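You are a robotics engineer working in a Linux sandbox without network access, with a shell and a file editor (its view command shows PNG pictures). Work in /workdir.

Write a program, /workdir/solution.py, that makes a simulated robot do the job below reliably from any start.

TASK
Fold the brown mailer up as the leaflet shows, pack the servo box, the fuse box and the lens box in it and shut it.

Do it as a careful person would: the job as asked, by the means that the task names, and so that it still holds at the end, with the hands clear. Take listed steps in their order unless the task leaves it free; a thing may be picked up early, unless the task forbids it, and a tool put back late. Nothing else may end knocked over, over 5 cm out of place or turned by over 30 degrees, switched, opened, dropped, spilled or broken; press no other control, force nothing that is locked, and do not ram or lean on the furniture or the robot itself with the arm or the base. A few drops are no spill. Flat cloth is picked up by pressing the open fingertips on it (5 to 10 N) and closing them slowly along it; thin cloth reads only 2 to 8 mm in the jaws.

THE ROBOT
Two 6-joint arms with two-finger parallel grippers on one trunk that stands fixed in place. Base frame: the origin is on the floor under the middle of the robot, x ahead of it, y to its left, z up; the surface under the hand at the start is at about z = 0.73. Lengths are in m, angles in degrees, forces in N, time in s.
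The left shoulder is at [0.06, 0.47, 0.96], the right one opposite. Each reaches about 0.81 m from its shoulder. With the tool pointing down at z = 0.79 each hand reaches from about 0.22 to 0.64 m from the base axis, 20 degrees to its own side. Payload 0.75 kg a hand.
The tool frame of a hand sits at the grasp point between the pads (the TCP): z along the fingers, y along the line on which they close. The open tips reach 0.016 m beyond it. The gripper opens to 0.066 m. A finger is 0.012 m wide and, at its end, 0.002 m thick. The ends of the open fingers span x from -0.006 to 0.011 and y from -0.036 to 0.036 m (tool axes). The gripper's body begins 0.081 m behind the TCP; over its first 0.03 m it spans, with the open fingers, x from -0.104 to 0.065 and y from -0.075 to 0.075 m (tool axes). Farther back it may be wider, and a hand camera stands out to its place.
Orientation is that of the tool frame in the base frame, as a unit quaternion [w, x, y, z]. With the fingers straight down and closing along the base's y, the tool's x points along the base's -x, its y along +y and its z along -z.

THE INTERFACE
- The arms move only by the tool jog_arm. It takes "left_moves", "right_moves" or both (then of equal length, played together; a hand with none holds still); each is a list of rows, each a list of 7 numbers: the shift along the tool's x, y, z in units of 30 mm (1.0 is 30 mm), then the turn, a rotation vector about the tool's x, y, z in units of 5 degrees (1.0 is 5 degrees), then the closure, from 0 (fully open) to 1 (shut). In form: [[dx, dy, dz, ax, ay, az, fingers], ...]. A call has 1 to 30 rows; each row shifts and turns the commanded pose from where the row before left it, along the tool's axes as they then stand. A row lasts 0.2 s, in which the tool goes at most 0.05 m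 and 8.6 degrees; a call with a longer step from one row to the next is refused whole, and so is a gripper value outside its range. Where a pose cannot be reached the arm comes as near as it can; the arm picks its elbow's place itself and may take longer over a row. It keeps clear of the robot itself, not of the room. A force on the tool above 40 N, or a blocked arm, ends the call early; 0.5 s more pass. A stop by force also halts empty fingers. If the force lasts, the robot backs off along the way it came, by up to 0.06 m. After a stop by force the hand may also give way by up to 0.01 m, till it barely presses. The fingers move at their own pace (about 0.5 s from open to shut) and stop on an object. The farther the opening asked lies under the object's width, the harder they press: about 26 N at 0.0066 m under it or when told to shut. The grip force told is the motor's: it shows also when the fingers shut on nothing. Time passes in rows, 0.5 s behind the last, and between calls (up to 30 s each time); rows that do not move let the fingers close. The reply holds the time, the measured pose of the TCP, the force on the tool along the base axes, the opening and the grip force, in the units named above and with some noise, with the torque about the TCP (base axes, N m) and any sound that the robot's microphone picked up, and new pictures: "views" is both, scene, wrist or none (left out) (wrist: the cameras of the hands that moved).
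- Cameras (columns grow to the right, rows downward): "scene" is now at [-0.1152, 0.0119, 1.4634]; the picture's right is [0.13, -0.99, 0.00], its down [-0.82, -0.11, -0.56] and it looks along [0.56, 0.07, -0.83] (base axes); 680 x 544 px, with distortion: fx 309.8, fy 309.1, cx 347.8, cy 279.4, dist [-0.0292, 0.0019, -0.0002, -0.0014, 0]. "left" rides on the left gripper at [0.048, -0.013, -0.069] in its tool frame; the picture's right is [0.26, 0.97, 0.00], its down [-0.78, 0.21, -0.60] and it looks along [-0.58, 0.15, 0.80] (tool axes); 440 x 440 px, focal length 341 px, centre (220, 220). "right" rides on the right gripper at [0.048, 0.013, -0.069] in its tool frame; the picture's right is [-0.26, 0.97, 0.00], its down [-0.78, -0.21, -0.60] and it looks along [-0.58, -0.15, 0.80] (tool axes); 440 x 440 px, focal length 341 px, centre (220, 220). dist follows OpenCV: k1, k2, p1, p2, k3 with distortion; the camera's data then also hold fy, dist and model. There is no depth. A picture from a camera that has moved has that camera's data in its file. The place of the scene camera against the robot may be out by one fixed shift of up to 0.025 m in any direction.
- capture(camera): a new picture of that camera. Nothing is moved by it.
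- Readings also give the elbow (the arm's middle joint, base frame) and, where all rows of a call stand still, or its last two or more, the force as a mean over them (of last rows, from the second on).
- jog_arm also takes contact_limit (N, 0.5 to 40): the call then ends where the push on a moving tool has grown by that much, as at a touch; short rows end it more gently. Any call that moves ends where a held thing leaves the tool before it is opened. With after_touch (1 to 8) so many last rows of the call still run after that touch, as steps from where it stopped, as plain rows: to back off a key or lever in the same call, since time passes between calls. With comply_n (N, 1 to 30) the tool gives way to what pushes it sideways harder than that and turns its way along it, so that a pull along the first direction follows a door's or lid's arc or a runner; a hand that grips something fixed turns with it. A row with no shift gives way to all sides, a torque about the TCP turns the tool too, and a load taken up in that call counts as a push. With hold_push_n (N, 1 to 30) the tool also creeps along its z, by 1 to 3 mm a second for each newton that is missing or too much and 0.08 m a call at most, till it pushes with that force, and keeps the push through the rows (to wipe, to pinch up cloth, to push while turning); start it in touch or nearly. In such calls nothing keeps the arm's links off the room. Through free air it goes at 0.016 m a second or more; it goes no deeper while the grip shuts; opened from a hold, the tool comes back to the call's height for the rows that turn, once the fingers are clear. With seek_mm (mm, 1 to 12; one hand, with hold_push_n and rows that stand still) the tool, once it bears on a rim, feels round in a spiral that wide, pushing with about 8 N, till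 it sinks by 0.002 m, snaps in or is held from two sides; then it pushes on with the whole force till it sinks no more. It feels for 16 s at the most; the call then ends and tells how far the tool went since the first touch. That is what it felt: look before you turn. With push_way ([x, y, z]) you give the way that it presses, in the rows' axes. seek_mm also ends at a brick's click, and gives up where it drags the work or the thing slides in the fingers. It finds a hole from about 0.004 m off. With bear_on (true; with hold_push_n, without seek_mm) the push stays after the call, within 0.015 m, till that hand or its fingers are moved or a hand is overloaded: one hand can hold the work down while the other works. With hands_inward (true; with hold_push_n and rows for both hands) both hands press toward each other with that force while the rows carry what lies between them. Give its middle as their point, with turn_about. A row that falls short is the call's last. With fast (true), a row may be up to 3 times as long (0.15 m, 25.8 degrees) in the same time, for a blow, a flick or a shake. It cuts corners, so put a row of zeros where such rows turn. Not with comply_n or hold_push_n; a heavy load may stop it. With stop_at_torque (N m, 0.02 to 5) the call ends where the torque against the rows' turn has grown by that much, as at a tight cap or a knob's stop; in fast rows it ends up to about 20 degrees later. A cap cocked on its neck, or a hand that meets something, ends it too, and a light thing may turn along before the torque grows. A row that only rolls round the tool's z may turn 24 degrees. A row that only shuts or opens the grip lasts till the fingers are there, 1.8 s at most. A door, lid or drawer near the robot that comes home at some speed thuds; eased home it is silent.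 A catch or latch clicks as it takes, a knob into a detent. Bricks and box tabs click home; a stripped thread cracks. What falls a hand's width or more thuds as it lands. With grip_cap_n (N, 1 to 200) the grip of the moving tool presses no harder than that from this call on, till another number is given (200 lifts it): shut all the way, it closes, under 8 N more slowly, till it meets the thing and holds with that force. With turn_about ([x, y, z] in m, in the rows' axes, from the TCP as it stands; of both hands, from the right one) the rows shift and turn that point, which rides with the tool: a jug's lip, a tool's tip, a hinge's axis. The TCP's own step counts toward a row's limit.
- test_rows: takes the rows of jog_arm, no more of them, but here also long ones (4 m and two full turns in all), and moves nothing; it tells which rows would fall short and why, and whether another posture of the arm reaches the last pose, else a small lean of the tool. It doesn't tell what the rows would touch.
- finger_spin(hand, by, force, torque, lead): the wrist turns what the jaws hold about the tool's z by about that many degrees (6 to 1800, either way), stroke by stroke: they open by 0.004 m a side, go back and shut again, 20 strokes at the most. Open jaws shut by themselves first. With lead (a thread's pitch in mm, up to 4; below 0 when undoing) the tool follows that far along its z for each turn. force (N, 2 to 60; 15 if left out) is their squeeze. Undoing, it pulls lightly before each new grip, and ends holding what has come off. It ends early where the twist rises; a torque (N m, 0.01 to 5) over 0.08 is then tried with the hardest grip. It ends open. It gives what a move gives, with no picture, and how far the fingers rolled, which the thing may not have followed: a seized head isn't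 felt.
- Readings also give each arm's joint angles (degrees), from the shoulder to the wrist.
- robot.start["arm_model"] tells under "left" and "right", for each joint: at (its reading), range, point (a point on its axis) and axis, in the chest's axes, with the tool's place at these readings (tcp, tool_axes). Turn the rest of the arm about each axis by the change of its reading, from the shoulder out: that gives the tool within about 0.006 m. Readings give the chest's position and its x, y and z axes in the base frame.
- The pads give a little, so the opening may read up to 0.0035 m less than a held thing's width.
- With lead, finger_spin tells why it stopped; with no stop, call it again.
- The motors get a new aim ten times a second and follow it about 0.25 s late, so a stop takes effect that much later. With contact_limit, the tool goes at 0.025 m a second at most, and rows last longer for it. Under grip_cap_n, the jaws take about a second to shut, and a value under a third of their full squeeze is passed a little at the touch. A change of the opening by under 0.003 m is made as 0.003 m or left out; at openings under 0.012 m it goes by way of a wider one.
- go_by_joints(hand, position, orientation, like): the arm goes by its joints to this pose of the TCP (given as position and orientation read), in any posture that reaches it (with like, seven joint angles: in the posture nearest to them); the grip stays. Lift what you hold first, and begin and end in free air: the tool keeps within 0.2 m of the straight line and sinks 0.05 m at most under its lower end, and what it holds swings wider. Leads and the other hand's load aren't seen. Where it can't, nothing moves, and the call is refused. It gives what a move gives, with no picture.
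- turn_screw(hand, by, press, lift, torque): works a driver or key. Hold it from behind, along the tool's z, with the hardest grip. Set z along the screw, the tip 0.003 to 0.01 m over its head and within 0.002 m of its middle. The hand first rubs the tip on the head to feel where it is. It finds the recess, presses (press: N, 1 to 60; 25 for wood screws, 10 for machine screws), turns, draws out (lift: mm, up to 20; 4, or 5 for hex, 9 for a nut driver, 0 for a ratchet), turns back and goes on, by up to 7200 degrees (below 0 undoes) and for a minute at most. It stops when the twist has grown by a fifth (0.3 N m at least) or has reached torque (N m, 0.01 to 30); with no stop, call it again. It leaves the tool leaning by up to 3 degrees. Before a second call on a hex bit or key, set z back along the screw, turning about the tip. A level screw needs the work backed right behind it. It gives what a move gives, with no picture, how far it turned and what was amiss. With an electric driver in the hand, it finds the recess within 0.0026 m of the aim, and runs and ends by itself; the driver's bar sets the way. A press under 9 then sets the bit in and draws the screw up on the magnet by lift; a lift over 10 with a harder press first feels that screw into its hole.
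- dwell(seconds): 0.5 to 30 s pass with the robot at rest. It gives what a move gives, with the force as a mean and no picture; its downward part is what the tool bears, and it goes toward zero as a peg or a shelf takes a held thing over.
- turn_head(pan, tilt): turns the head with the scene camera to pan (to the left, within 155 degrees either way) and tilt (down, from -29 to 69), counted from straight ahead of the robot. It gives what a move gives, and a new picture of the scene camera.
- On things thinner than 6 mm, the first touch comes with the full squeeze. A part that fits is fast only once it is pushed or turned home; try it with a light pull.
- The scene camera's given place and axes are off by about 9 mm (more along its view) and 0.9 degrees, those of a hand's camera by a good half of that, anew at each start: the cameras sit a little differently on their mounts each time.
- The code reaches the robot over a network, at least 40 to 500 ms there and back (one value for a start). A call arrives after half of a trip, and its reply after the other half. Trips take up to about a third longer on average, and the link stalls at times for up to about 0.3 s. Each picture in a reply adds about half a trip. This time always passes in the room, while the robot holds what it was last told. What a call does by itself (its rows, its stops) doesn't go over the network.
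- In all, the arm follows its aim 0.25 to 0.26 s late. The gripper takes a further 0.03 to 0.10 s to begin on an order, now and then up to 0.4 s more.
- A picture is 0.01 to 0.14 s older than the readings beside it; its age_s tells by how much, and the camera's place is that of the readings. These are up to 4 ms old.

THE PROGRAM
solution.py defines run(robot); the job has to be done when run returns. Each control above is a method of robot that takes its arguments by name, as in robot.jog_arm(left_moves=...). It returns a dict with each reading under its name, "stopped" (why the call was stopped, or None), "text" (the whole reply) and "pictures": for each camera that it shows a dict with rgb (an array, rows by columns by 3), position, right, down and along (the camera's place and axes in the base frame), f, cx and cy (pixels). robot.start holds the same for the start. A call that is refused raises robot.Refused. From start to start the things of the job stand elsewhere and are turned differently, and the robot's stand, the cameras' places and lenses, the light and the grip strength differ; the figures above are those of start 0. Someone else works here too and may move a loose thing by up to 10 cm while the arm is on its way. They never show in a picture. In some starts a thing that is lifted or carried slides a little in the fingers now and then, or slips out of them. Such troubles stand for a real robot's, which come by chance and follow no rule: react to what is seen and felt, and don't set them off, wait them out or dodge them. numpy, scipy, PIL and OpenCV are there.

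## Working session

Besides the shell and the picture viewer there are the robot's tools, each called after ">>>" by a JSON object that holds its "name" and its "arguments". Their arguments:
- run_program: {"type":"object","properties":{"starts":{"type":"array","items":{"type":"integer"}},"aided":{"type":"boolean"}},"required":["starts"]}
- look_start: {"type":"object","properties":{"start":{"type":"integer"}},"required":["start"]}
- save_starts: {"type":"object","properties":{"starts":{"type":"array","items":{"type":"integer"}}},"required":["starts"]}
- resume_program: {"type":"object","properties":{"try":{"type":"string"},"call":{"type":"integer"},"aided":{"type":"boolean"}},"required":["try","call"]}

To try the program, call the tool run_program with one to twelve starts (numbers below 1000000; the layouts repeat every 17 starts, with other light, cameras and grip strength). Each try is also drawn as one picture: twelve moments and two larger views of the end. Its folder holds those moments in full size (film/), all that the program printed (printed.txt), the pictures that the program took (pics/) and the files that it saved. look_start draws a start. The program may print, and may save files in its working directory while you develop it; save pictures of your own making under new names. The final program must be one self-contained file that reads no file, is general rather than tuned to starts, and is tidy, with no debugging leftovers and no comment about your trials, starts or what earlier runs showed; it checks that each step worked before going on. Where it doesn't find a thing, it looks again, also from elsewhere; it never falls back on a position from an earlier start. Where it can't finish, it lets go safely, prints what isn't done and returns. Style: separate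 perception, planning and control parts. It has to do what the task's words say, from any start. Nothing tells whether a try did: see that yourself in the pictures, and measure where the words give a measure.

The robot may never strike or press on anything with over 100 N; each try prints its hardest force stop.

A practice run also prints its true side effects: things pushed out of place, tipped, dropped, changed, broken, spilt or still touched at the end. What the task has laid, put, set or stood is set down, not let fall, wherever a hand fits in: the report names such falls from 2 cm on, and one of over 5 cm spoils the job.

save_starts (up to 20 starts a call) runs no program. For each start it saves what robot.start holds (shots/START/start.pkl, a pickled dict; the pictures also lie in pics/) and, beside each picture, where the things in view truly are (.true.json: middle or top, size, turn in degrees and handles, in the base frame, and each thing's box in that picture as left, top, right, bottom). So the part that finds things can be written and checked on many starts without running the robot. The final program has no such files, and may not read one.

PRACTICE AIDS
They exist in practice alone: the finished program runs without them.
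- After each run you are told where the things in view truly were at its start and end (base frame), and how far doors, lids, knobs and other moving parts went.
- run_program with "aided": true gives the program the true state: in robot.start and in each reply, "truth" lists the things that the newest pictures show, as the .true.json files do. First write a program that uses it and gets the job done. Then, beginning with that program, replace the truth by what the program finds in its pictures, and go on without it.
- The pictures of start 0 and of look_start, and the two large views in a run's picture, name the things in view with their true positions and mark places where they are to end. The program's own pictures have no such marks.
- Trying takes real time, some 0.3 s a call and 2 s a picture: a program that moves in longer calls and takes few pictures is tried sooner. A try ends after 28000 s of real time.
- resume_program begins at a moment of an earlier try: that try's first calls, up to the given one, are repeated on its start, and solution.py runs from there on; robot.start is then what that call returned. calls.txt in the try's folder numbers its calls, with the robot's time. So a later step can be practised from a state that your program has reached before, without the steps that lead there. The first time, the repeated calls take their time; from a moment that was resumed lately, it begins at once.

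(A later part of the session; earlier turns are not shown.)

```bash
cd /workdir; dev/L 086_start15 422 466 175; echo; dev/L 086_start2 440 533 175 | grep -v "^   near"
```

```text
#422 LOOK turn_ear/measure right 3.6s dP10.3,4.6,0.2 li=28~4 
== 422 t=955 STEP fold and lock the side walls M380,19,-4 f=63 b=64 lfe=94 lbe=88 li=28 rfe=95 ri=26
== 422 t=955 lock the left wall M380,19,-4 f=63 b=64 lfe=94 lbe=88 li=28 rfe=95 ri=26
#423 bear_on/approach/travel r:-75,-75,106 e-63,-30,17 F-3,-8,2 w3.7/0 | M380,19,-4 f=63 b=64 lfe=94 lbe=88 li=28 rfe=95 rbe=86
#424 bear_on/approach/travel r:-16,-39,91 e-2,-1,1 F-5,-8,1 w3.7/0 | M380,19,-4 f=63 b=64 lfe=94 lbe=88 li=28 rfe=95 rbe=86
#426 LOOK first_wall/bear_on/approach right 0.7s dP10.8,4.7,0.2 li=28~4 unseen {'right'} 
#427 first_wall/bear_on/approach r:-5,-22,15 e-1,-0,2 F-5,-7,2 w3.7/0 | M380,19,-4 f=63 b=64 lfe=94 lbe=88 li=28 rfe=95 rbe=86
#428 first_wall/bear_on/land r:-4,-21,10 e-1,1,5 F-3,-3,3 w3.7/0 | M380,19,-4 f=63 b=64 lfe=94 lbe=88 li=28 rfe=95 rbe=86
#429 first_wall/bear_on/press r:-7,-26,3 e-4,-3,-2 F2,3,5 w3.6/0 | M380,19,-4 f=63 b=64 lfe=94 lbe=88 li=28 rfe=95 rbe=86
#430 first_wall/bear_on/press r:-7,-26,2 e-4,-4,-3 F-0,1,12 w2.4/0 | M380,19,-4 f=63 b=64 lfe=94 lbe=88 li=28 rfe=95 rbe=86
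#431 approach/travel/retire l:-0,184,74 e-1,1,-1 F6,-3,-4 w66.0/0 | M380,19,-4 f=63 b=64 lfe=94 lbe=88 li=28 rfe=95 rbe=86
#432 lift_wall/approach/travel l:-5,263,72 e-1,-12,-1 F0,-1,3 w40.0/0 | M380,19,-4 f=63 b=64 lfe=94 lbe=88 li=28 rfe=95 rbe=86
#433 lift_wall/approach/travel l:-5,274,73 e-1,0,-0 F-1,-0,3 w40.0/0 | M380,19,-4 f=63 b=64 lfe=94 lbe=88 li=28 rfe=95 rbe=86
#435 LOOK first_wall/lift_wall/approach left 0.9s dP10.5,5.3,0.6 
#436 first_wall/lift_wall/approach l:-5,234,8 e-1,1,-1 F-5,2,4 w40.0/0 | M380,19,-4 f=63 b=64 lfe=94 lbe=88 li=28 rfe=95 rbe=86
#437 first_wall/lift_wall l:-5,212,8 e-1,-1,-1 F-5,2,4 w40.0/0 | M380,19,-4 f=63 b=64 lfe=94 lbe=88 li=28 rfe=95 rbe=86
#438 first_wall/lift_wall/push_wall l:-6,206,22 e-1,-1,-1 F4,-0,-6 w40.0/0 | M380,19,-4 f=63 b=64 lfe=94 lbe=88 lo=3 li=31 rfe=95 rbe=86
#439 first_wall/lift_wall/push_wall l:-5,197,34 e-1,-2,1 F5,1,-5 w39.9/0 | M380,19,-4 f=63 b=64 lfe=94 lbe=88 lo=4 lt=4 li=39 rfe=95 rbe=86
#440 first_wall/lift_wall/push_wall l:-12,194,28 e0,-0,0 F2,1,1 w39.9/0 | M380,18,-4 f=63 b=64 lfe=94 lbe=88 lt=5 li=43 rfe=95 rbe=86
#441 first_wall/lift_wall/push_wall l:-20,189,23 e0,-1,0 F2,2,3 w40.0/0 | M380,18,-4 f=63 b=64 lfe=94 lbe=88 lo=4 lt=5 li=42 rfe=95 rbe=86
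#442 first_wall/lift_wall/push_wall l:-23,182,38 e-3,-2,1 F5,-0,-6 w40.0/0 | M380,18,-4 f=63 b=64 lfe=94 lbe=88 lo=10 lt=6 li=42 rfe=95 rbe=86
#443 first_wall/lift_wall/push_wall l:-25,176,51 e-4,-2,0 F4,0,-6 w40.0/0 | M380,18,-4 f=63 b=64 lfe=94 lbe=88 lo=13 lt=8 li=48 rfe=95 rbe=86
#444 first_wall/lift_wall/push_wall l:-23,160,74 e-3,-3,1 F-1,3,-5 w40.0/0 | M380,18,-4 f=63 b=64 lfe=94 lbe=88 lo=12 lt=12 li=64 rfe=95 rbe=86
#445 first_wall/lift_wall/push_wall l:-25,136,89 e-5,-4,-0 F-1,2,-5 w40.0/0 | M380,18,-4 f=63 b=64 lfe=94 lbe=88 li=31 rfe=95 rbe=86
#446 first_wall/lift_wall/push_wall l:-25,99,99 e-5,-3,-1 F-5,4,2 w40.0/0 | M380,18,-4 f=63 b=64 lfe=94 lbe=88 li=31 rfe=95 rbe=86
#447 first_wall/lift_wall/push_wall l:-24,63,92 e-4,-1,-3 F-6,4,2 w40.0/0 | M380,18,-4 f=63 b=64 lfe=94 lbe=88 li=31 rfe=95 rbe=86
#448 first_wall/lift_wall/push_wall l:-24,90,103 e-4,-2,0 F6,-6,-4 w40.0/0 | M380,18,-4 f=63 b=64 lfe=94 lbe=88 li=31 rfe=95 rbe=86
#449 first_wall/lift_wall/push_wall l:-22,121,102 e-2,-2,1 F5,-4,-3 w40.0/0 | M380,18,-4 f=63 b=64 lfe=94 lbe=88 li=31 rfe=95 rbe=86
#450 first_wall/lift_wall/push_wall l:-21,147,94 e-1,-1,2 F1,-0,3 w40.0/0 | M380,18,-4 f=63 b=64 lfe=94 lbe=88 li=31 rfe=95 rbe=86
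#451 first_wall/lift_wall/push_wall l:-21,171,76 e-1,0,0 F1,-0,3 w40.0/0 | M380,18,-4 f=63 b=64 lfe=94 lbe=88 li=31 rfe=95 rbe=86
#452 first_wall/lift_wall/retire l:-20,201,124 e0,3,-0 F5,-2,-4 w40.0/0 | M380,18,-4 f=63 b=64 lfe=94 lbe=88 li=31 rfe=95 rbe=86 ri=26
#453 measure/visit_vantage/travel l:97,221,149 e-1,1,-1 F-5,2,0 w66.0/0 | M380,18,-4 f=63 b=64 lfe=94 lbe=88 rfe=95 rbe=86 ri=26
#455 LOOK first_wall/lift_wall/measure left 3.4s dP9.7,5.4,0.5 lt=-0~3 
While trying to lock the left wall: the wall has not come up.
#456 let_go/grip l:99,222,149 e-0,1,-1 F-4,2,0 w66.0/0 | M380,18,-4 f=63 b=64 lfe=94 lbe=88 rfe=95 rbe=86 ri=26
#457 let_go l:98,222,163 e-1,1,1 F0,-0,-5 w66.0/0 | M380,18,-4 f=63 b=64 lfe=94 lbe=88 rfe=95 rbe=86 ri=26
#458 let_go/back_out l:99,247,217 e-0,1,1 F1,-1,-4 w66.0/0 | M380,18,-4 f=63 b=64 lfe=94 lbe=88 rfe=95 rbe=86 ri=26
#459 let_go/travel l:-137,363,217 e8,-5,4 F5,-1,1 w66.0/0 | M380,18,-4 f=63 b=64 lfe=94 lbe=88 rfe=95 rbe=86 ri=26
#460 let_go/travel l:-145,368,214 e1,0,1 F5,-1,2 w66.0/0 | M380,18,-4 f=63 b=64 lfe=94 lbe=88 rfe=95 rbe=86 ri=26
#461 let_go/jump | M380,18,-4 f=63 b=64 lfe=94 lbe=88 rfe=95 rbe=86 ri=26
#462 let_go/grip r:0,-23,8 e2,-2,3 F3,3,-4 w13.0/0 | M378,18,-4 f=63 b=64 lfe=94 lbe=88 rfe=95 rbe=86 ri=26
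#463 let_go r:-1,-23,19 e1,-2,2 F6,9,-4 w13.0/0 | M378,18,-4 f=63 b=64 lfe=94 lbe=88 rfe=95 rbe=86 ri=26
#464 let_go/back_out r:-15,-38,77 e-3,-1,3 F5,8,-2 w13.0/0 | M378,18,-4 f=63 b=64 lfe=94 lbe=88 rfe=95 rbe=86 ri=26
#465 let_go/travel r:-94,-432,216 e-1,-1,3 F4,3,2 w65.7/0 | M378,18,-4 f=63 b=64 lfe=94 lbe=88 li=31 ri=26
#466 let_go/jump | M378,18,-4 f=63 lfe=94 li=31 rfe=95 ri=26

#440 LOOK turn_ear/measure right 3.6s dP6.2,1.1,0.3 
== 440 t=1096 STEP fold and lock the side walls M379,-23,-2 f=68 b=64 lfe=96 lbe=87 li=18 rfe=96
== 440 t=1096 lock the left wall M379,-23,-2 f=68 b=64 lfe=96 lbe=87 li=18 rfe=96
#441 bear_on/approach/travel r:-15,-38,91 e-1,0,1 F1,0,2 w4.1/0 | M379,-23,-2 f=68 b=64 lfe=96 lbe=87 li=18 rfe=96 rbe=88
#443 LOOK first_wall/bear_on/approach right 0.8s dP6.5,1.2,0.4 unseen {'right'} 
#444 first_wall/bear_on/approach r:-5,-22,14 e-1,0,1 F-5,-6,2 w4.1/0 | M379,-23,-2 f=68 b=64 lfe=96 lbe=87 li=18 rfe=96 rbe=88
#445 first_wall/bear_on/land r:-3,-22,6 e-1,1,1 F-4,-5,3 w4.1/0 | M379,-23,-2 f=68 b=64 lfe=96 lbe=87 li=18 rfe=96 rbe=88
#446 first_wall/bear_on/press r:-4,-24,3 e-1,-2,-2 F3,4,7 w4.1/0 | M379,-23,-2 f=68 b=64 lfe=96 lbe=87 li=18 rfe=96 rbe=88
#447 first_wall/bear_on/press r:-4,-25,2 e-2,-2,-3 F2,5,12 w3.3/0 | M379,-23,-2 f=68 b=64 lfe=96 lbe=87 li=18 rfe=96 rbe=88
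#448 approach/travel/retire l:-1,183,74 e-1,2,-2 F6,-4,-4 w65.9/0 | M379,-23,-2 f=68 b=64 lfe=96 lbe=87 li=18 rfe=96 rbe=88
#449 lift_wall/approach/travel l:-5,264,91 e-0,-12,20 F6,-3,-4 w40.0/0 | M379,-23,-2 f=68 b=64 lfe=96 lbe=87 li=18 rfe=96 rbe=88
#450 lift_wall/approach/travel l:-5,277,70 e-1,1,-2 F2,-1,3 w40.0/0 | M379,-23,-2 f=68 b=64 lfe=96 lbe=87 li=18 rfe=96 rbe=88
#452 LOOK first_wall/lift_wall/approach left 0.9s dP6.7,0.9,0.5 
#453 first_wall/lift_wall/approach l:-6,237,7 e-2,2,-1 F-5,2,4 w40.0/0 | M378,-23,-2 f=68 b=64 lfe=96 lbe=87 li=18 rfe=96 rbe=88
#454 first_wall/lift_wall l:-5,216,4 e-1,2,-2 F-2,1,2 w40.0/0 | M378,-23,-2 f=68 b=64 lfe=96 lbe=87 li=18 rfe=96 rbe=88
#455 first_wall/lift_wall/push_wall l:-5,211,16 e-1,2,-1 F5,-0,-6 w40.0/0 | M378,-23,-2 f=68 b=64 lfe=96 lbe=87 lo=4 lt=2 li=21 rfe=96 rbe=88
#456 first_wall/lift_wall/push_wall l:-6,201,32 e-2,2,-1 F-1,4,-5 w40.0/0 | M378,-23,-2 f=68 b=64 lfe=96 lbe=87 lo=6 lt=6 li=30 rfe=96 rbe=88
#457 first_wall/lift_wall/push_wall l:-9,197,27 e3,3,-1 F4,2,4 w40.0/0 | M378,-23,-2 f=68 b=64 lfe=96 lbe=87 lo=3 lt=8 li=35 rfe=96 rbe=88
#458 first_wall/lift_wall/push_wall l:-15,195,23 e5,5,0 F4,1,4 w39.6/0 | M378,-23,-1 f=68 b=64 lfe=96 lbe=87 lt=8 li=36 rfe=96 rbe=88
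#459 first_wall/lift_wall/push_wall l:-23,184,37 e-3,-0,-1 F4,-0,-6 w40.0/0 | M378,-24,-1 f=68 b=64 lfe=96 lbe=87 lo=12 lt=8 li=34 rfe=96 rbe=88
#460 first_wall/lift_wall/push_wall l:-24,179,49 e-4,0,-2 F2,1,-6 w40.0/0 | M378,-24,-1 f=68 b=64 lfe=96 lbe=87 lo=17 lt=9 li=34 rfe=96 rbe=88
#461 first_wall/lift_wall/push_wall l:-25,162,70 e-4,0,-2 F-1,3,-6 w40.0/0 | M378,-24,-1 f=68 b=64 lfe=96 lbe=87 lo=32 lt=9 li=34 rfe=96 rbe=88
#462 first_wall/lift_wall/push_wall l:-24,140,87 e-4,0,-2 F-0,2,-5 w40.0/0 | M378,-24,-1 f=68 b=64 lfe=96 lbe=87 lo=48 lt=9 li=34 rfe=96 rbe=88
#463 first_wall/lift_wall/push_wall l:-23,104,96 e-3,1,-4 F-7,5,2 w40.0/0 | M378,-24,-1 f=68 b=64 lfe=96 lbe=87 lo=70 lt=8 li=33 rfe=96 rbe=88
#464 first_wall/lift_wall/push_wall l:-23,66,91 e-3,2,-4 F-6,7,2 w40.0/0 | M378,-24,-1 f=68 b=64 lfe=100 lbe=98 lo=94 lt=8 li=32 rfe=96 rbe=88
#465 first_wall/lift_wall/push_wall l:-23,91,101 e-3,-2,-2 F6,-4,-4 w40.0/0 | M378,-24,-1 f=68 b=64 lfe=96 lbe=87 lo=82 lt=4 li=25 rfe=96 rbe=88
#466 first_wall/lift_wall/push_wall l:-23,122,100 e-3,-1,-1 F7,-5,-4 w40.0/0 | M378,-24,-1 f=68 b=64 lfe=96 lbe=87 lo=66 lt=3 li=24 rfe=96 rbe=88
#467 first_wall/lift_wall/push_wall l:-23,148,90 e-3,-0,-2 F5,-3,-1 w40.0/0 | M378,-24,-1 f=68 b=64 lfe=96 lbe=87 lo=52 lt=2 li=21 rfe=96 rbe=88
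#468 first_wall/lift_wall/push_wall l:-21,171,74 e-1,1,-1 F1,-2,2 w40.0/0 | M378,-24,-1 f=68 b=64 lfe=96 lbe=87 lo=46 li=20 rfe=96 rbe=88
#469 first_wall/lift_wall/retire l:-21,199,122 e-1,1,-3 F5,-3,-4 w40.0/0 | M378,-24,-1 f=68 b=64 lfe=96 lbe=87 lo=46 li=20 rfe=96 rbe=88
#470 measure/visit_vantage/travel l:-105,208,155 e-1,-0,-1 F5,-2,-3 w65.9/0 | M378,-24,-1 f=68 b=64 lfe=96 lbe=87 lo=46 li=20 rfe=96 rbe=88
#472 LOOK first_wall/lift_wall/measure left 4.3s dP7.8,0.9,0.1 
#473 approach/travel/retire r:-13,-35,83 e0,1,1 F4,6,-3 w4.1/0 | M378,-24,-1 f=68 b=64 lfe=96 lbe=87 li=20 rfe=96 rbe=88
#474 stand_walls/approach/travel r:-88,-46,91 e-80,47,-3 F6,6,-4 w63.6/0 | M378,-24,-1 f=68 b=64 lfe=96 li=20 rfe=96 rbe=88 ri=28
#475 stand_walls/approach/travel r:1,-83,100 e0,1,2 F5,3,-4 w63.6/0 | M378,-24,-1 f=68 b=64 li=20 rfe=96 rbe=88 ri=28
#477 LOOK first_wall/stand_walls/approach right 1.4s dP8.6,0.3,0.4 
#478 first_wall/stand_walls/approach r:1,-75,73 e-1,-0,-0 F-5,-3,3 w63.6/0 | M378,-24,-1 f=68 b=64 li=20 rfe=96 rbe=88 ri=28
#479 first_wall/stand_walls r:1,-73,66 e-2,2,1 F-5,-3,4 w63.6/0 | M378,-24,-1 f=68 b=64 li=20 rfe=96 rbe=88 ri=28
#480 first_wall/stand_walls/press r:3,-76,64 e-1,-1,-1 F0,1,11 w62.9/0 | M378,-24,-1 f=70 b=64 li=20 rfe=95 rbe=88 ri=28
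#481 first_wall/stand_walls/press r:5,-77,64 e1,-2,-1 F1,1,20 w62.5/0 | M378,-24,-1 f=72 b=62 li=20 rfe=94 rbe=86 ri=28
#482 first_wall/stand_walls r:0,-76,52 e-1,-1,-2 F-6,-1,21 w20.0/0 | M378,-24,-1 f=87 b=89 li=20 rfe=94 rbe=86 ri=28
#483 measure/visit_vantage/travel l:-44,29,190 e-0,2,-3 F-4,6,3 w65.9/0 | M378,-24,-1 f=87 b=89 rfe=95 rbe=87 ri=28
#485 LOOK first_wall/stand_walls/measure left 1.6s dP6.4,0.3,0.1 
#486 roll_wall/approach/travel l:-17,104,153 e-10,-93,63 F4,-5,-2 w34.0/0 | M378,-24,-1 f=87 b=89 li=20 rfe=95 rbe=88 ri=28
#487 roll_wall/approach/travel l:-10,202,112 e-1,1,23 F4,-3,-3 w34.0/0 | M378,-24,-1 f=87 b=89 li=20 rfe=96 rbe=88 ri=28
#488 roll_wall/approach/travel l:-10,202,85 e-1,2,-3 F0,-1,3 w34.0/0 | M378,-24,-1 f=87 b=89 li=20 rfe=96 rbe=88 ri=28
#490 LOOK fold_wall/roll_wall/approach left 2.1s dP6.8,0.3,0.4 unseen {'left'} missed ['lo']
#491 fold_wall/roll_wall/approach l:-7,183,30 e-1,3,-4 F-4,4,5 w34.0/0 | M378,-24,-1 f=87 b=89 lfe=96 lbe=87 lo=45 li=20 rfe=96 rbe=88 ri=28
#492 fold_wall/roll_wall/land l:-5,173,34 e-0,3,-3 F-5,4,2 w34.0/0 | M378,-24,-1 f=87 b=89 lfe=96 lbe=87 lo=46 li=20 rfe=96 rbe=88 ri=28
#493 fold_wall/roll_wall/push_wall l:-6,154,53 e-5,-5,-0 F-1,1,-5 w34.0/0 | M378,-24,-1 f=87 b=89 lfe=96 lbe=87 lo=61 li=21 rfe=96 rbe=88
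#494 fold_wall/roll_wall/push_wall l:-0,135,63 e-3,-4,-1 F-4,7,2 w34.0/0 | M378,-24,-1 f=87 b=89 lfe=96 lbe=88 lo=71 lt=4 li=24 rfe=96 rbe=88
#495 fold_wall/roll_wall/push_wall l:3,121,66 e-3,-2,-2 F-3,9,2 w34.0/0 | M378,-24,-1 f=87 b=89 lfe=96 lbe=89 lo=83 lt=3 li=22 rfe=96 rbe=88
#496 fold_wall/roll_wall/push_wall l:7,110,68 e-2,2,-3 F-7,12,5 w33.7/0 | M378,-24,-1 f=87 b=89 lfe=96 lbe=90 lo=90 lt=8 li=23 rfe=96 rbe=88
#497 fold_wall/roll_wall/push_wall l:7,106,67 e-2,3,-3 F-6,12,8 w33.3/0 | M378,-24,-1 f=87 b=89 lfe=96 lbe=94 lo=91 lt=24 li=32 rfe=96 rbe=88
#498 fold_wall/roll_wall/push_wall l:7,102,64 e-2,3,-4 F-3,7,10 w34.0/0 | M378,-24,-1 f=88 b=89 lfe=96 lbe=94 lo=91 lt=53 li=32 rfe=96 rbe=88
#499 fold_wall/roll_wall/push_wall l:6,101,62 e-2,4,-4 F-4,4,8 w34.0/0 | M378,-24,-1 f=88 b=89 lfe=96 lbe=91 lo=90 lt=72 li=29 rfe=96 rbe=88
#500 fold_wall/roll_wall/push_wall l:6,102,60 e-2,7,-4 F-5,6,10 w34.0/0 | M378,-24,-1 f=88 b=89 lfe=97 lbe=90 lo=89 lt=91 li=28 rfe=96 rbe=88
#501 fold_wall/roll_wall/push_wall l:7,101,59 e-1,7,-1 F-6,7,10 w34.0/0 | M378,-24,-1 f=88 b=89 lfe=97 lbe=90 lo=89 lt=91 li=28 rfe=96 rbe=88
#502 fold_wall/roll_wall/push_wall l:9,99,58 e1,5,1 F-5,6,9 w34.0/0 | M378,-24,-1 f=88 b=90 lfe=96 lbe=90 lo=90 lt=92 li=29 rfe=96 rbe=88
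#503 fold_wall/roll_wall/push_wall l:11,95,49 e3,5,-0 F-3,6,6 w37.4/0 | M378,-24,-1 f=88 b=90 lfe=93 lbe=90 lo=90 lt=99 li=38 rfe=96 rbe=88
#504 fold_wall/roll_wall/push_wall l:11,90,42 e3,4,1 F-3,5,5 w37.4/0 | M378,-24,-1 f=88 b=90 lfe=92 lbe=90 lo=90 lt=99 li=43 rfe=96 rbe=88
#505 fold_wall/roll_wall/push_wall l:10,87,27 e2,4,-1 F-4,5,5 w37.4/1 | M378,-24,-1 f=88 b=90 lfe=92 lbe=90 lo=90 lt=99 li=53 rfe=96 rbe=88
#506 fold_wall/roll_wall/push_wall l:10,84,13 e2,2,-1 F-2,5,4 w37.4/1 | M378,-24,-1 f=88 b=90 lfe=91 lbe=90 lo=89 lt=98 li=58 rfe=96 rbe=88
#507 first_wall/fold_wall/pinch_wall l:11,82,13 e2,1,1 F-2,4,3 w27.4/2 | M379,-25,-1 f=88 b=90 lfe=90 lbe=90 lo=89 lt=98 li=61 rfe=96 rbe=88
#508 first_wall/fold_wall/pinch_wall l:12,88,15 e4,3,3 F3,-6,-2 w8.5/17 | M380,-28,-1 f=89 b=91 lfe=90 lbe=90 lo=90 lt=70 li=110 rfe=100 rbe=92
#509 first_wall/fold_wall/pinch_wall l:12,88,15 e3,-2,3 F4,-9,-5 w8.5/18 | M380,-28,-1 f=89 b=91 lfe=90 lbe=90 lo=90 lt=70 li=110 rfe=100 rbe=92
#510 fold_wall/pinch_wall/press l:11,88,15 e3,-2,3 F2,-3,8 w8.5/18 | M380,-28,-1 f=89 b=91 lfe=90 lbe=90 lo=90 lt=70 li=110 rfe=100 rbe=92
#511 fold_wall/pinch_wall/press l:11,88,15 e3,-2,3 F5,-8,12 w8.5/17 | M380,-28,-1 f=89 b=91 lfe=90 lbe=90 lo=90 lt=71 li=109 rfe=100 rbe=92
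#512 first_wall/fold_wall/lock_wall l:11,88,15 e3,-2,3 F4,-4,18 w8.5/18 | M380,-28,-1 f=89 b=91 lfe=90 lbe=90 lo=90 lt=73 li=107 rfe=100 rbe=92
#513 first_wall/fold_wall/lock_wall l:11,87,14 e3,-2,2 F8,-10,27 w8.5/18 | M379,-27,-1 f=89 b=91 lfe=90 lbe=90 lo=90 lt=81 li=100 rfe=99 rbe=92 !! heard: click, click
#514 first_wall/fold_wall/lock_wall l:11,88,14 e2,-2,2 F3,-4,-1 w8.5/18 | M379,-27,-1 f=89 b=91 lfe=90 lbe=90 lo=90 lt=81 li=99 rfe=100 rbe=92
#515 fold_wall/lock_wall/grip l:11,90,14 e3,0,2 F-0,0,-3 w29.6/0 | M379,-27,-1 f=89 b=91 lfe=90 lbe=90 lo=90 lt=81 li=98 rfe=100 rbe=92
#516 fold_wall/lock_wall/back_out l:-20,92,74 e0,2,-2 F5,-7,-3 w29.6/0 | M379,-27,-1 f=89 b=91 lfe=90 lbe=90 lo=90 lt=81 li=98 rfe=100 rbe=92
#517 measure/visit_vantage/travel l:-20,17,126 e9,30,-29 F-4,10,0 w65.5/0 | M379,-27,-1 f=89 b=91 lt=81 rfe=100 rbe=92 ri=28
#518 measure/visit_vantage/travel l:-29,-12,153 e-1,2,-3 F-4,12,-1 w65.5/0 | M379,-27,-1 f=89 b=91 lt=81 rfe=100 rbe=92 ri=28
#520 LOOK first_wall/fold_wall/measure left 9.4s dP6.6,0.7,0.3 lt=90~3(81)! li=58~6 rfe=95~1(100)! rbe=89~2(92)! 
#521 measure/visit_vantage/travel l:-145,58,102 e1,1,-3 F2,-9,-3 w65.5/0 | M379,-28,-1 f=89 b=91 lfe=90 lt=81 rfe=100 rbe=92 ri=28
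#523 LOOK first_wall/fold_wall/measure left 12.0s dP6.3,1.2,0.3 lt=87~2(81)! rfe=95~1(100)! rbe=89~2(92)! 
While trying to lock the left wall: the wall's tabs have not caught.
#524 let_go/grip l:-146,58,103 e-0,2,-2 F0,-4,-2 w65.5/0 | M380,-28,-1 f=89 b=91 lfe=90 lt=81 rfe=100 rbe=92 ri=28
#525 let_go l:-147,58,113 e-1,2,-3 F-1,1,-4 w65.5/0 | M380,-28,-1 f=89 b=91 lfe=90 rfe=100 rbe=92 ri=28
#526 let_go/back_out l:-171,59,167 e0,3,-3 F1,1,-5 w65.5/0 | M380,-28,-1 f=89 b=91 li=98 rfe=100 rbe=92 ri=28
#527 let_go/travel l:-123,426,212 e-3,1,-1 F5,-3,1 w65.5/0 | M380,-28,-1 f=89 b=91 li=98 rfe=100 rbe=92 ri=28
#528 let_go/jump | M380,-28,-1 f=89 b=91 li=98 rfe=100 rbe=92 ri=28
#529 let_go/grip r:4,-70,59 e2,2,5 F3,1,-4 w30.3/0 | M379,-28,0 f=87 b=87 li=98 rfe=96 rbe=89 ri=28
#530 let_go r:-1,-73,67 e-2,-1,0 F5,2,-6 w30.3/0 | M379,-28,0 f=87 b=87 lt=81 rfe=96 rbe=89 ri=28
#531 let_go/back_out r:-1,-124,96 e-1,1,1 F4,2,-6 w30.3/0 | M379,-28,0 f=87 b=87 rfe=96 rbe=89 ri=28
#532 let_go/travel r:-117,-374,214 e-2,-0,1 F4,2,1 w65.9/0 | M379,-28,0 f=88 b=87 rfe=96 rbe=89 ri=28
#533 let_go/jump | M379,-28,0 f=88 b=87 rfe=96 rbe=89 ri=28
```

```bash
cd /workdir; sed -n 1,20p src/g_poses.py; sed -n 117,138p src/g_poses.py; grep -n "FINGER" src/a_geom.py src/b_model.py | head; dev/L 086_start6 509 575 175 | grep -v "^   near" | grep -v push_wall
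```

```text
def pushing_pose(belief, hinge, angle, spot, axes, grip=1.0, finger=0, panel=None, folds=None):
    """The pose whose fingers hold a hinge at an angle by bearing on a panel's outer face.

    The fingertip is near `spot` (flat u, v in mm); where the finger's flank would meet the panel first,
    the hand stands back by that much.
    """
    panel = panel or hinge
    rotation, shift = belief.frames({**(folds or {}), hinge: angle})[panel]
    pose = at_tip(rotation @ vec(*spot, 0) * MM + shift, axes, grip, finger)
    flat = (finger_cloud(pose, finger) - shift) @ rotation
    intrusion = flat[beside_panel(panel, flat) < 1.5 * MM, 2].max(initial=0)
    return pose._replace(position=pose.position - intrusion * rotation[:, 2])


def inner_normal(belief, panel, folds):
    return belief.frames(folds)[panel][0][:, 2]


UPRIGHT = 88  # the angle of front and back wall at which a side wall rolls freely over their ears


def floor_hold_pose(belief, hand):
    """The fingertips together on the floor, clear of the far side wall's swing."""
    return at_tip(belief.point(-4, SIDE[hand] * 22, 5), belief.axes @ attitude(hand, 15, -10, -90), 0.94)


def ear_span_pose(belief, hand, walls, start):
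    """The fingers lying across the sloping tops of a side's two ears, like the keystone of an arch.

    Their opening then sets the angles `walls` of front and back wall, which stood at `start` when the fingers landed.
    """
    s, along = SIDE[hand], np.interp(np.mean(start), (60, 74), (45, 37))
    folds = dict(zip(("front", "back"), walls))
    front, back = (belief.point(way * (130.8 - 0.635 * along), s * (89.7 + along), 1.5, f"{hand} {wall} ear", folds)
                   for way, wall in zip((-1, 1), folds))
    run, _, rise = belief.axes.T @ (back - front)
    axes = belief.axes @ attitude(hand, 62, -np.degrees(np.arctan2(rise, run)), 90)
    return Pose((front + back) / 2 - axes @ vec(10.6, 0, 7) * MM, axes, grip_for(np.hypot(run, rise) / MM - 12.4))


src/a_geom.py:138:FINGER = np.vstack([box_corners((x0, y0, z), (x1, y1, z))[::2] for z, x0, x1, y0, y1 in (
src/a_geom.py:143:FINGER_POINTS = surface_points(FINGER, 3 * MM)
#509 LOOK   0.9s dP7.1,5.3,0.3 f=79~7(87)! 
== 509 t=1147 lock the left wall M375,-12,0 f=87 rfe=97 ri=16
#510 stand_walls/approach/travel r:-5,-84,91 e-2,-1,-1 F-5,-3,3 w39.8/0 | M375,-12,0 f=87 b=87 lt=82 rfe=97 rbe=88 ri=16
#512 LOOK first_wall/stand_walls/approach right 1.8s dP7.0,3.6,0.3 lt=90~2(82)! FALSE rbe=90~1(88)! 
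#513 first_wall/stand_walls/approach r:-2,-76,65 e-0,-3,-1 F-4,-3,4 w32.9/0 | M375,-12,0 f=87 b=87 lt=82 rfe=97 rbe=88 ri=16
#514 first_wall/stand_walls r:-0,-72,57 e1,-1,-0 F-4,-3,4 w32.7/0 | M375,-12,0 f=87 b=87 li=97 rfe=97 rbe=88 ri=16
#515 first_wall/stand_walls/press r:-2,-71,55 e-1,0,-2 F1,1,9 w32.0/0 | M375,-12,0 f=88 b=90 li=97 rfe=97 rbe=90 ri=16
#516 first_wall/stand_walls/press r:-2,-71,54 e-1,0,-3 F-3,-1,20 w30.1/0 | M375,-12,0 f=89 b=91 li=97 rfe=96 rbe=89 ri=16
#517 first_wall/stand_walls r:-1,-70,54 e-1,1,-3 F0,0,19 w29.9/0 | M375,-12,0 f=91 b=91 li=97 rfe=98 rbe=91 ri=16
#518 measure/visit_vantage/travel l:-28,105,159 e-1,1,-2 F-6,7,-0 w65.5/0 | M375,-12,0 f=91 b=91 lt=82 rfe=98 rbe=91 ri=16
#520 LOOK first_wall/stand_walls/measure left 1.2s dP5.7,4.5,0.6 
#521 first_wall/stand_walls r:-0,-72,55 e-1,0,-3 F4,5,9 w32.9/0 | M375,-12,0 f=89 b=89 lt=82 rfe=98 rbe=90 ri=16
#522 measure/visit_vantage/travel l:-25,147,104 e2,0,-1 F6,-5,-2 w65.5/0 | M375,-12,0 f=89 b=89 lfe=90 lo=90 lt=82 rfe=97 rbe=90
#524 LOOK first_wall/stand_walls/measure left 1.2s dP4.8,4.3,0.6 lt=79~2(82)! li=51~2(97)! FALSE rfe=100~1(97)! rw=-2~1(0)! 
#525 roll_wall/approach/travel l:-4,102,111 e-1,-0,0 F-4,6,0 w33.6/0 | M375,-12,0 f=89 b=89 lfe=90 lbe=90 lo=90 lt=82 li=97 rfe=96 rbe=89
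#527 LOOK fold_wall/roll_wall/approach left 0.9s dP4.9,3.7,0.6 lt=79~2(82)! rfe=100~1(96)! rw=-2~1(0)! 
#528 fold_wall/roll_wall/approach l:8,96,54 e-1,2,-0 F-5,6,2 w33.6/0 | M375,-12,0 f=89 b=89 lfe=90 lbe=90 lo=90 lt=82 li=97 rfe=96 rbe=88
#529 fold_wall/roll_wall/land l:10,100,53 e0,0,0 F4,-7,-4 w33.6/0 | M375,-12,0 f=89 b=89 lfe=90 lbe=90 lo=90 lt=82 li=97 rfe=96 rbe=88
#544 first_wall/fold_wall/pinch_wall l:11,95,8 e3,14,-4 F-6,15,4 w29.7/4 | M379,3,-2 f=91 b=91 lfe=90 lbe=90 lo=90 lt=82 li=97 rfe=67 rbe=59 ri=16
#545 first_wall/fold_wall/pinch_wall l:14,98,7 e6,13,-4 F5,-3,0 w8.7/20 | M383,-6,-2 f=90 b=90 lfe=90 lbe=90 lo=90 lt=83 li=97 rfe=74 rbe=66 ri=16
#546 first_wall/fold_wall/pinch_wall l:13,98,10 e5,8,-2 F6,-5,-6 w8.5/21 | M382,-5,-2,t1 f=90 b=90 lfe=90 lbe=90 lo=90 lt=83 li=97 rfe=75 rbe=66 ri=16
#547 fold_wall/pinch_wall/press l:11,98,9 e3,8,-3 F1,-0,2 w8.5/21 | M381,-5,-1,t1 f=90 b=90 lfe=90 lbe=90 lo=90 lt=83 li=97 rfe=75 rbe=65 ri=16
#548 fold_wall/pinch_wall/press l:10,98,7 e2,8,-5 F4,-4,12 w8.5/21 | M380,-5,-1 f=90 b=90 lfe=90 lbe=90 lo=90 lt=83 li=97 rfe=74 rbe=64 ri=16
#549 first_wall/fold_wall/lock_wall l:10,98,7 e2,8,-5 F-0,2,16 w8.5/21 | M380,-5,-1 f=90 b=90 lfe=90 lbe=90 lo=90 lt=83 li=97 rfe=74 rbe=64 ri=16
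#550 first_wall/fold_wall/lock_wall l:10,98,7 e2,8,-5 F4,-3,26 w8.5/20 | M380,-5,-1 f=90 b=90 lfe=90 lbe=90 lo=90 lt=84 li=96 rfe=74 rbe=63 ri=16
#551 first_wall/fold_wall/lock_wall l:9,98,7 e2,8,-5 F0,2,-1 w8.5/21 | M380,-5,-1 f=90 b=90 lfe=90 lbe=90 lo=90 lt=84 li=96 rfe=74 rbe=63 ri=16
#552 fold_wall/lock_wall/grip l:12,94,12 e4,4,0 F0,1,-5 w29.7/0 | M380,-5,-1 f=90 b=90 lfe=90 lbe=90 lo=90 lt=84 li=96 rfe=74 rbe=63 ri=16
#553 fold_wall/lock_wall/back_out l:-21,90,76 e-1,-0,1 F4,-6,-4 w29.7/0 | M380,-5,-1 f=90 b=90 lfe=90 lbe=90 lo=90 lt=84 li=96 rfe=74 rbe=63 ri=16
#554 first_wall/fold_wall/lock_wall l:1,91,76 e1,3,0 F-5,7,2 w3.0/0 | M380,-5,-1 f=90 b=90 lfe=90 lbe=90 lo=90 lt=84 li=96 rfe=74 rbe=63 ri=16
#555 fold_wall/lock_wall/land l:0,86,65 e1,1,1 F-3,7,2 w3.0/0 | M380,-5,-1 f=90 b=90 lfe=90 lbe=90 lo=90 lt=84 li=96 rfe=74 rbe=63 ri=16
#556 fold_wall/lock_wall/press l:-4,89,56 e-3,3,-8 F3,-3,4 w2.5/0 | M380,-5,-1 f=90 b=90 lfe=90 lbe=90 lo=90 lt=84 li=96 rfe=74 rbe=63
#557 fold_wall/lock_wall/press l:-6,89,54 e-5,3,-10 F4,-4,17 w1.4/0 | M380,-5,-1 f=90 b=90 lfe=90 lbe=90 lo=90 lt=84 li=95 rfe=73 rbe=62
#558 fold_wall/lock_wall/wait | M380,-5,-1 f=90 b=90 lfe=90 lbe=90 lo=90 lt=85 li=94 rfe=73 rbe=62
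#559 fold_wall/lock_wall/press l:-3,84,63 e-2,-1,-1 F-0,1,-4 w3.0/0 | M380,-4,0 f=90 b=90 lfe=90 lbe=90 lo=90 lt=86 li=94 rfe=73 rbe=62
#560 first_wall/fold_wall/lock_wall l:-3,85,78 e-2,-1,-1 F-1,1,-4 w3.0/0 | M380,-4,0 f=90 b=90 lfe=90 lbe=90 lo=90 lt=86 li=94 rfe=73 rbe=62 ri=16
#561 measure/visit_vantage/travel l:-15,18,127 e14,31,-28 F-5,9,1 w66.0/0 | M380,-4,0 f=90 b=90 lt=86 rfe=73 rbe=62 ri=16
#562 measure/visit_vantage/travel l:-30,-14,156 e-2,0,-1 F-4,11,0 w66.0/0 | M380,-4,0 f=90 b=90 lt=86 rfe=73 rbe=62 ri=16
#564 LOOK first_wall/fold_wall/measure left 8.8s dP6.2,-0.2,0.2 t=1~5 lfe=90~5 lbe=90~5 lt=95~3(86)! rfe=100~5(73)! FALSE rbe=89~5(62)! FALSE rw=-2~5(0)! 
#565 measure/visit_vantage/travel l:-105,69,156 e-1,1,-1 F5,-9,0 w66.0/0 | M380,-4,0 f=90 b=90 lfe=90 lt=86 rbe=61 ri=16
#567 LOOK first_wall/fold_wall/measure left 11.2s dP6.0,3.5,0.1 lfe=90~5 lbe=90~5 lt=92~3(86)! rfe=100~5(72)! FALSE rbe=89~5(61)! FALSE rw=2~4 
== 567 t=1257 lock the right wall M380,-4,0 f=90 b=90 lfe=90 lt=86 rfe=72 rbe=61 ri=16
#568 clamp/approach/travel l:-11,88,112 e-16,-3,8 F0,-1,3 w26.0/0 | M379,-4,0 f=91 b=90 lfe=90 lbe=90 lo=90 lt=86 li=94 rfe=72 rbe=60 ri=16
#569 clamp/approach/travel l:6,90,104 e0,1,-0 F-1,-2,3 w26.0/0 | M379,-4,0 f=91 b=90 lfe=90 lbe=90 lo=90 lt=86 li=94 rfe=72 rbe=60 ri=16
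#571 LOOK second_wall/clamp/approach left 1.6s dP5.9,3.3,0.1 lfe=90~5 lbe=90~5 lt=93~3(86)! li=86~3(94)! rw=3~3(0)! 
#572 second_wall/clamp/approach l:8,91,73 e-2,1,-2 F1,-1,3 w26.0/0 | M379,-4,0 f=91 b=90 lfe=90 lbe=90 lo=90 lt=86 li=94 rfe=72 rbe=60 ri=16
#573 second_wall/clamp/land l:10,90,34 e-2,2,-1 F-4,6,3 w26.0/0 | M379,-4,0 f=91 b=90 lfe=90 lbe=90 lo=90 lt=86 li=94 rfe=72 rbe=60 ri=16
#574 second_wall/clamp/grip l:11,91,33 e-0,3,-2 F-4,6,3 w8.5/21 | M380,-4,0 f=91 b=90 lfe=90 lbe=90 lo=90 lt=86 li=94 rfe=72 rbe=61 ri=16
#575 second_wall/clamp/press l:10,91,32 e-1,3,-3 F-0,1,2 w8.5/22 | M379,-4,0 f=91 b=90 lfe=90 lbe=90 lo=90 lt=86 li=94 rfe=72 rbe=60 ri=16
```

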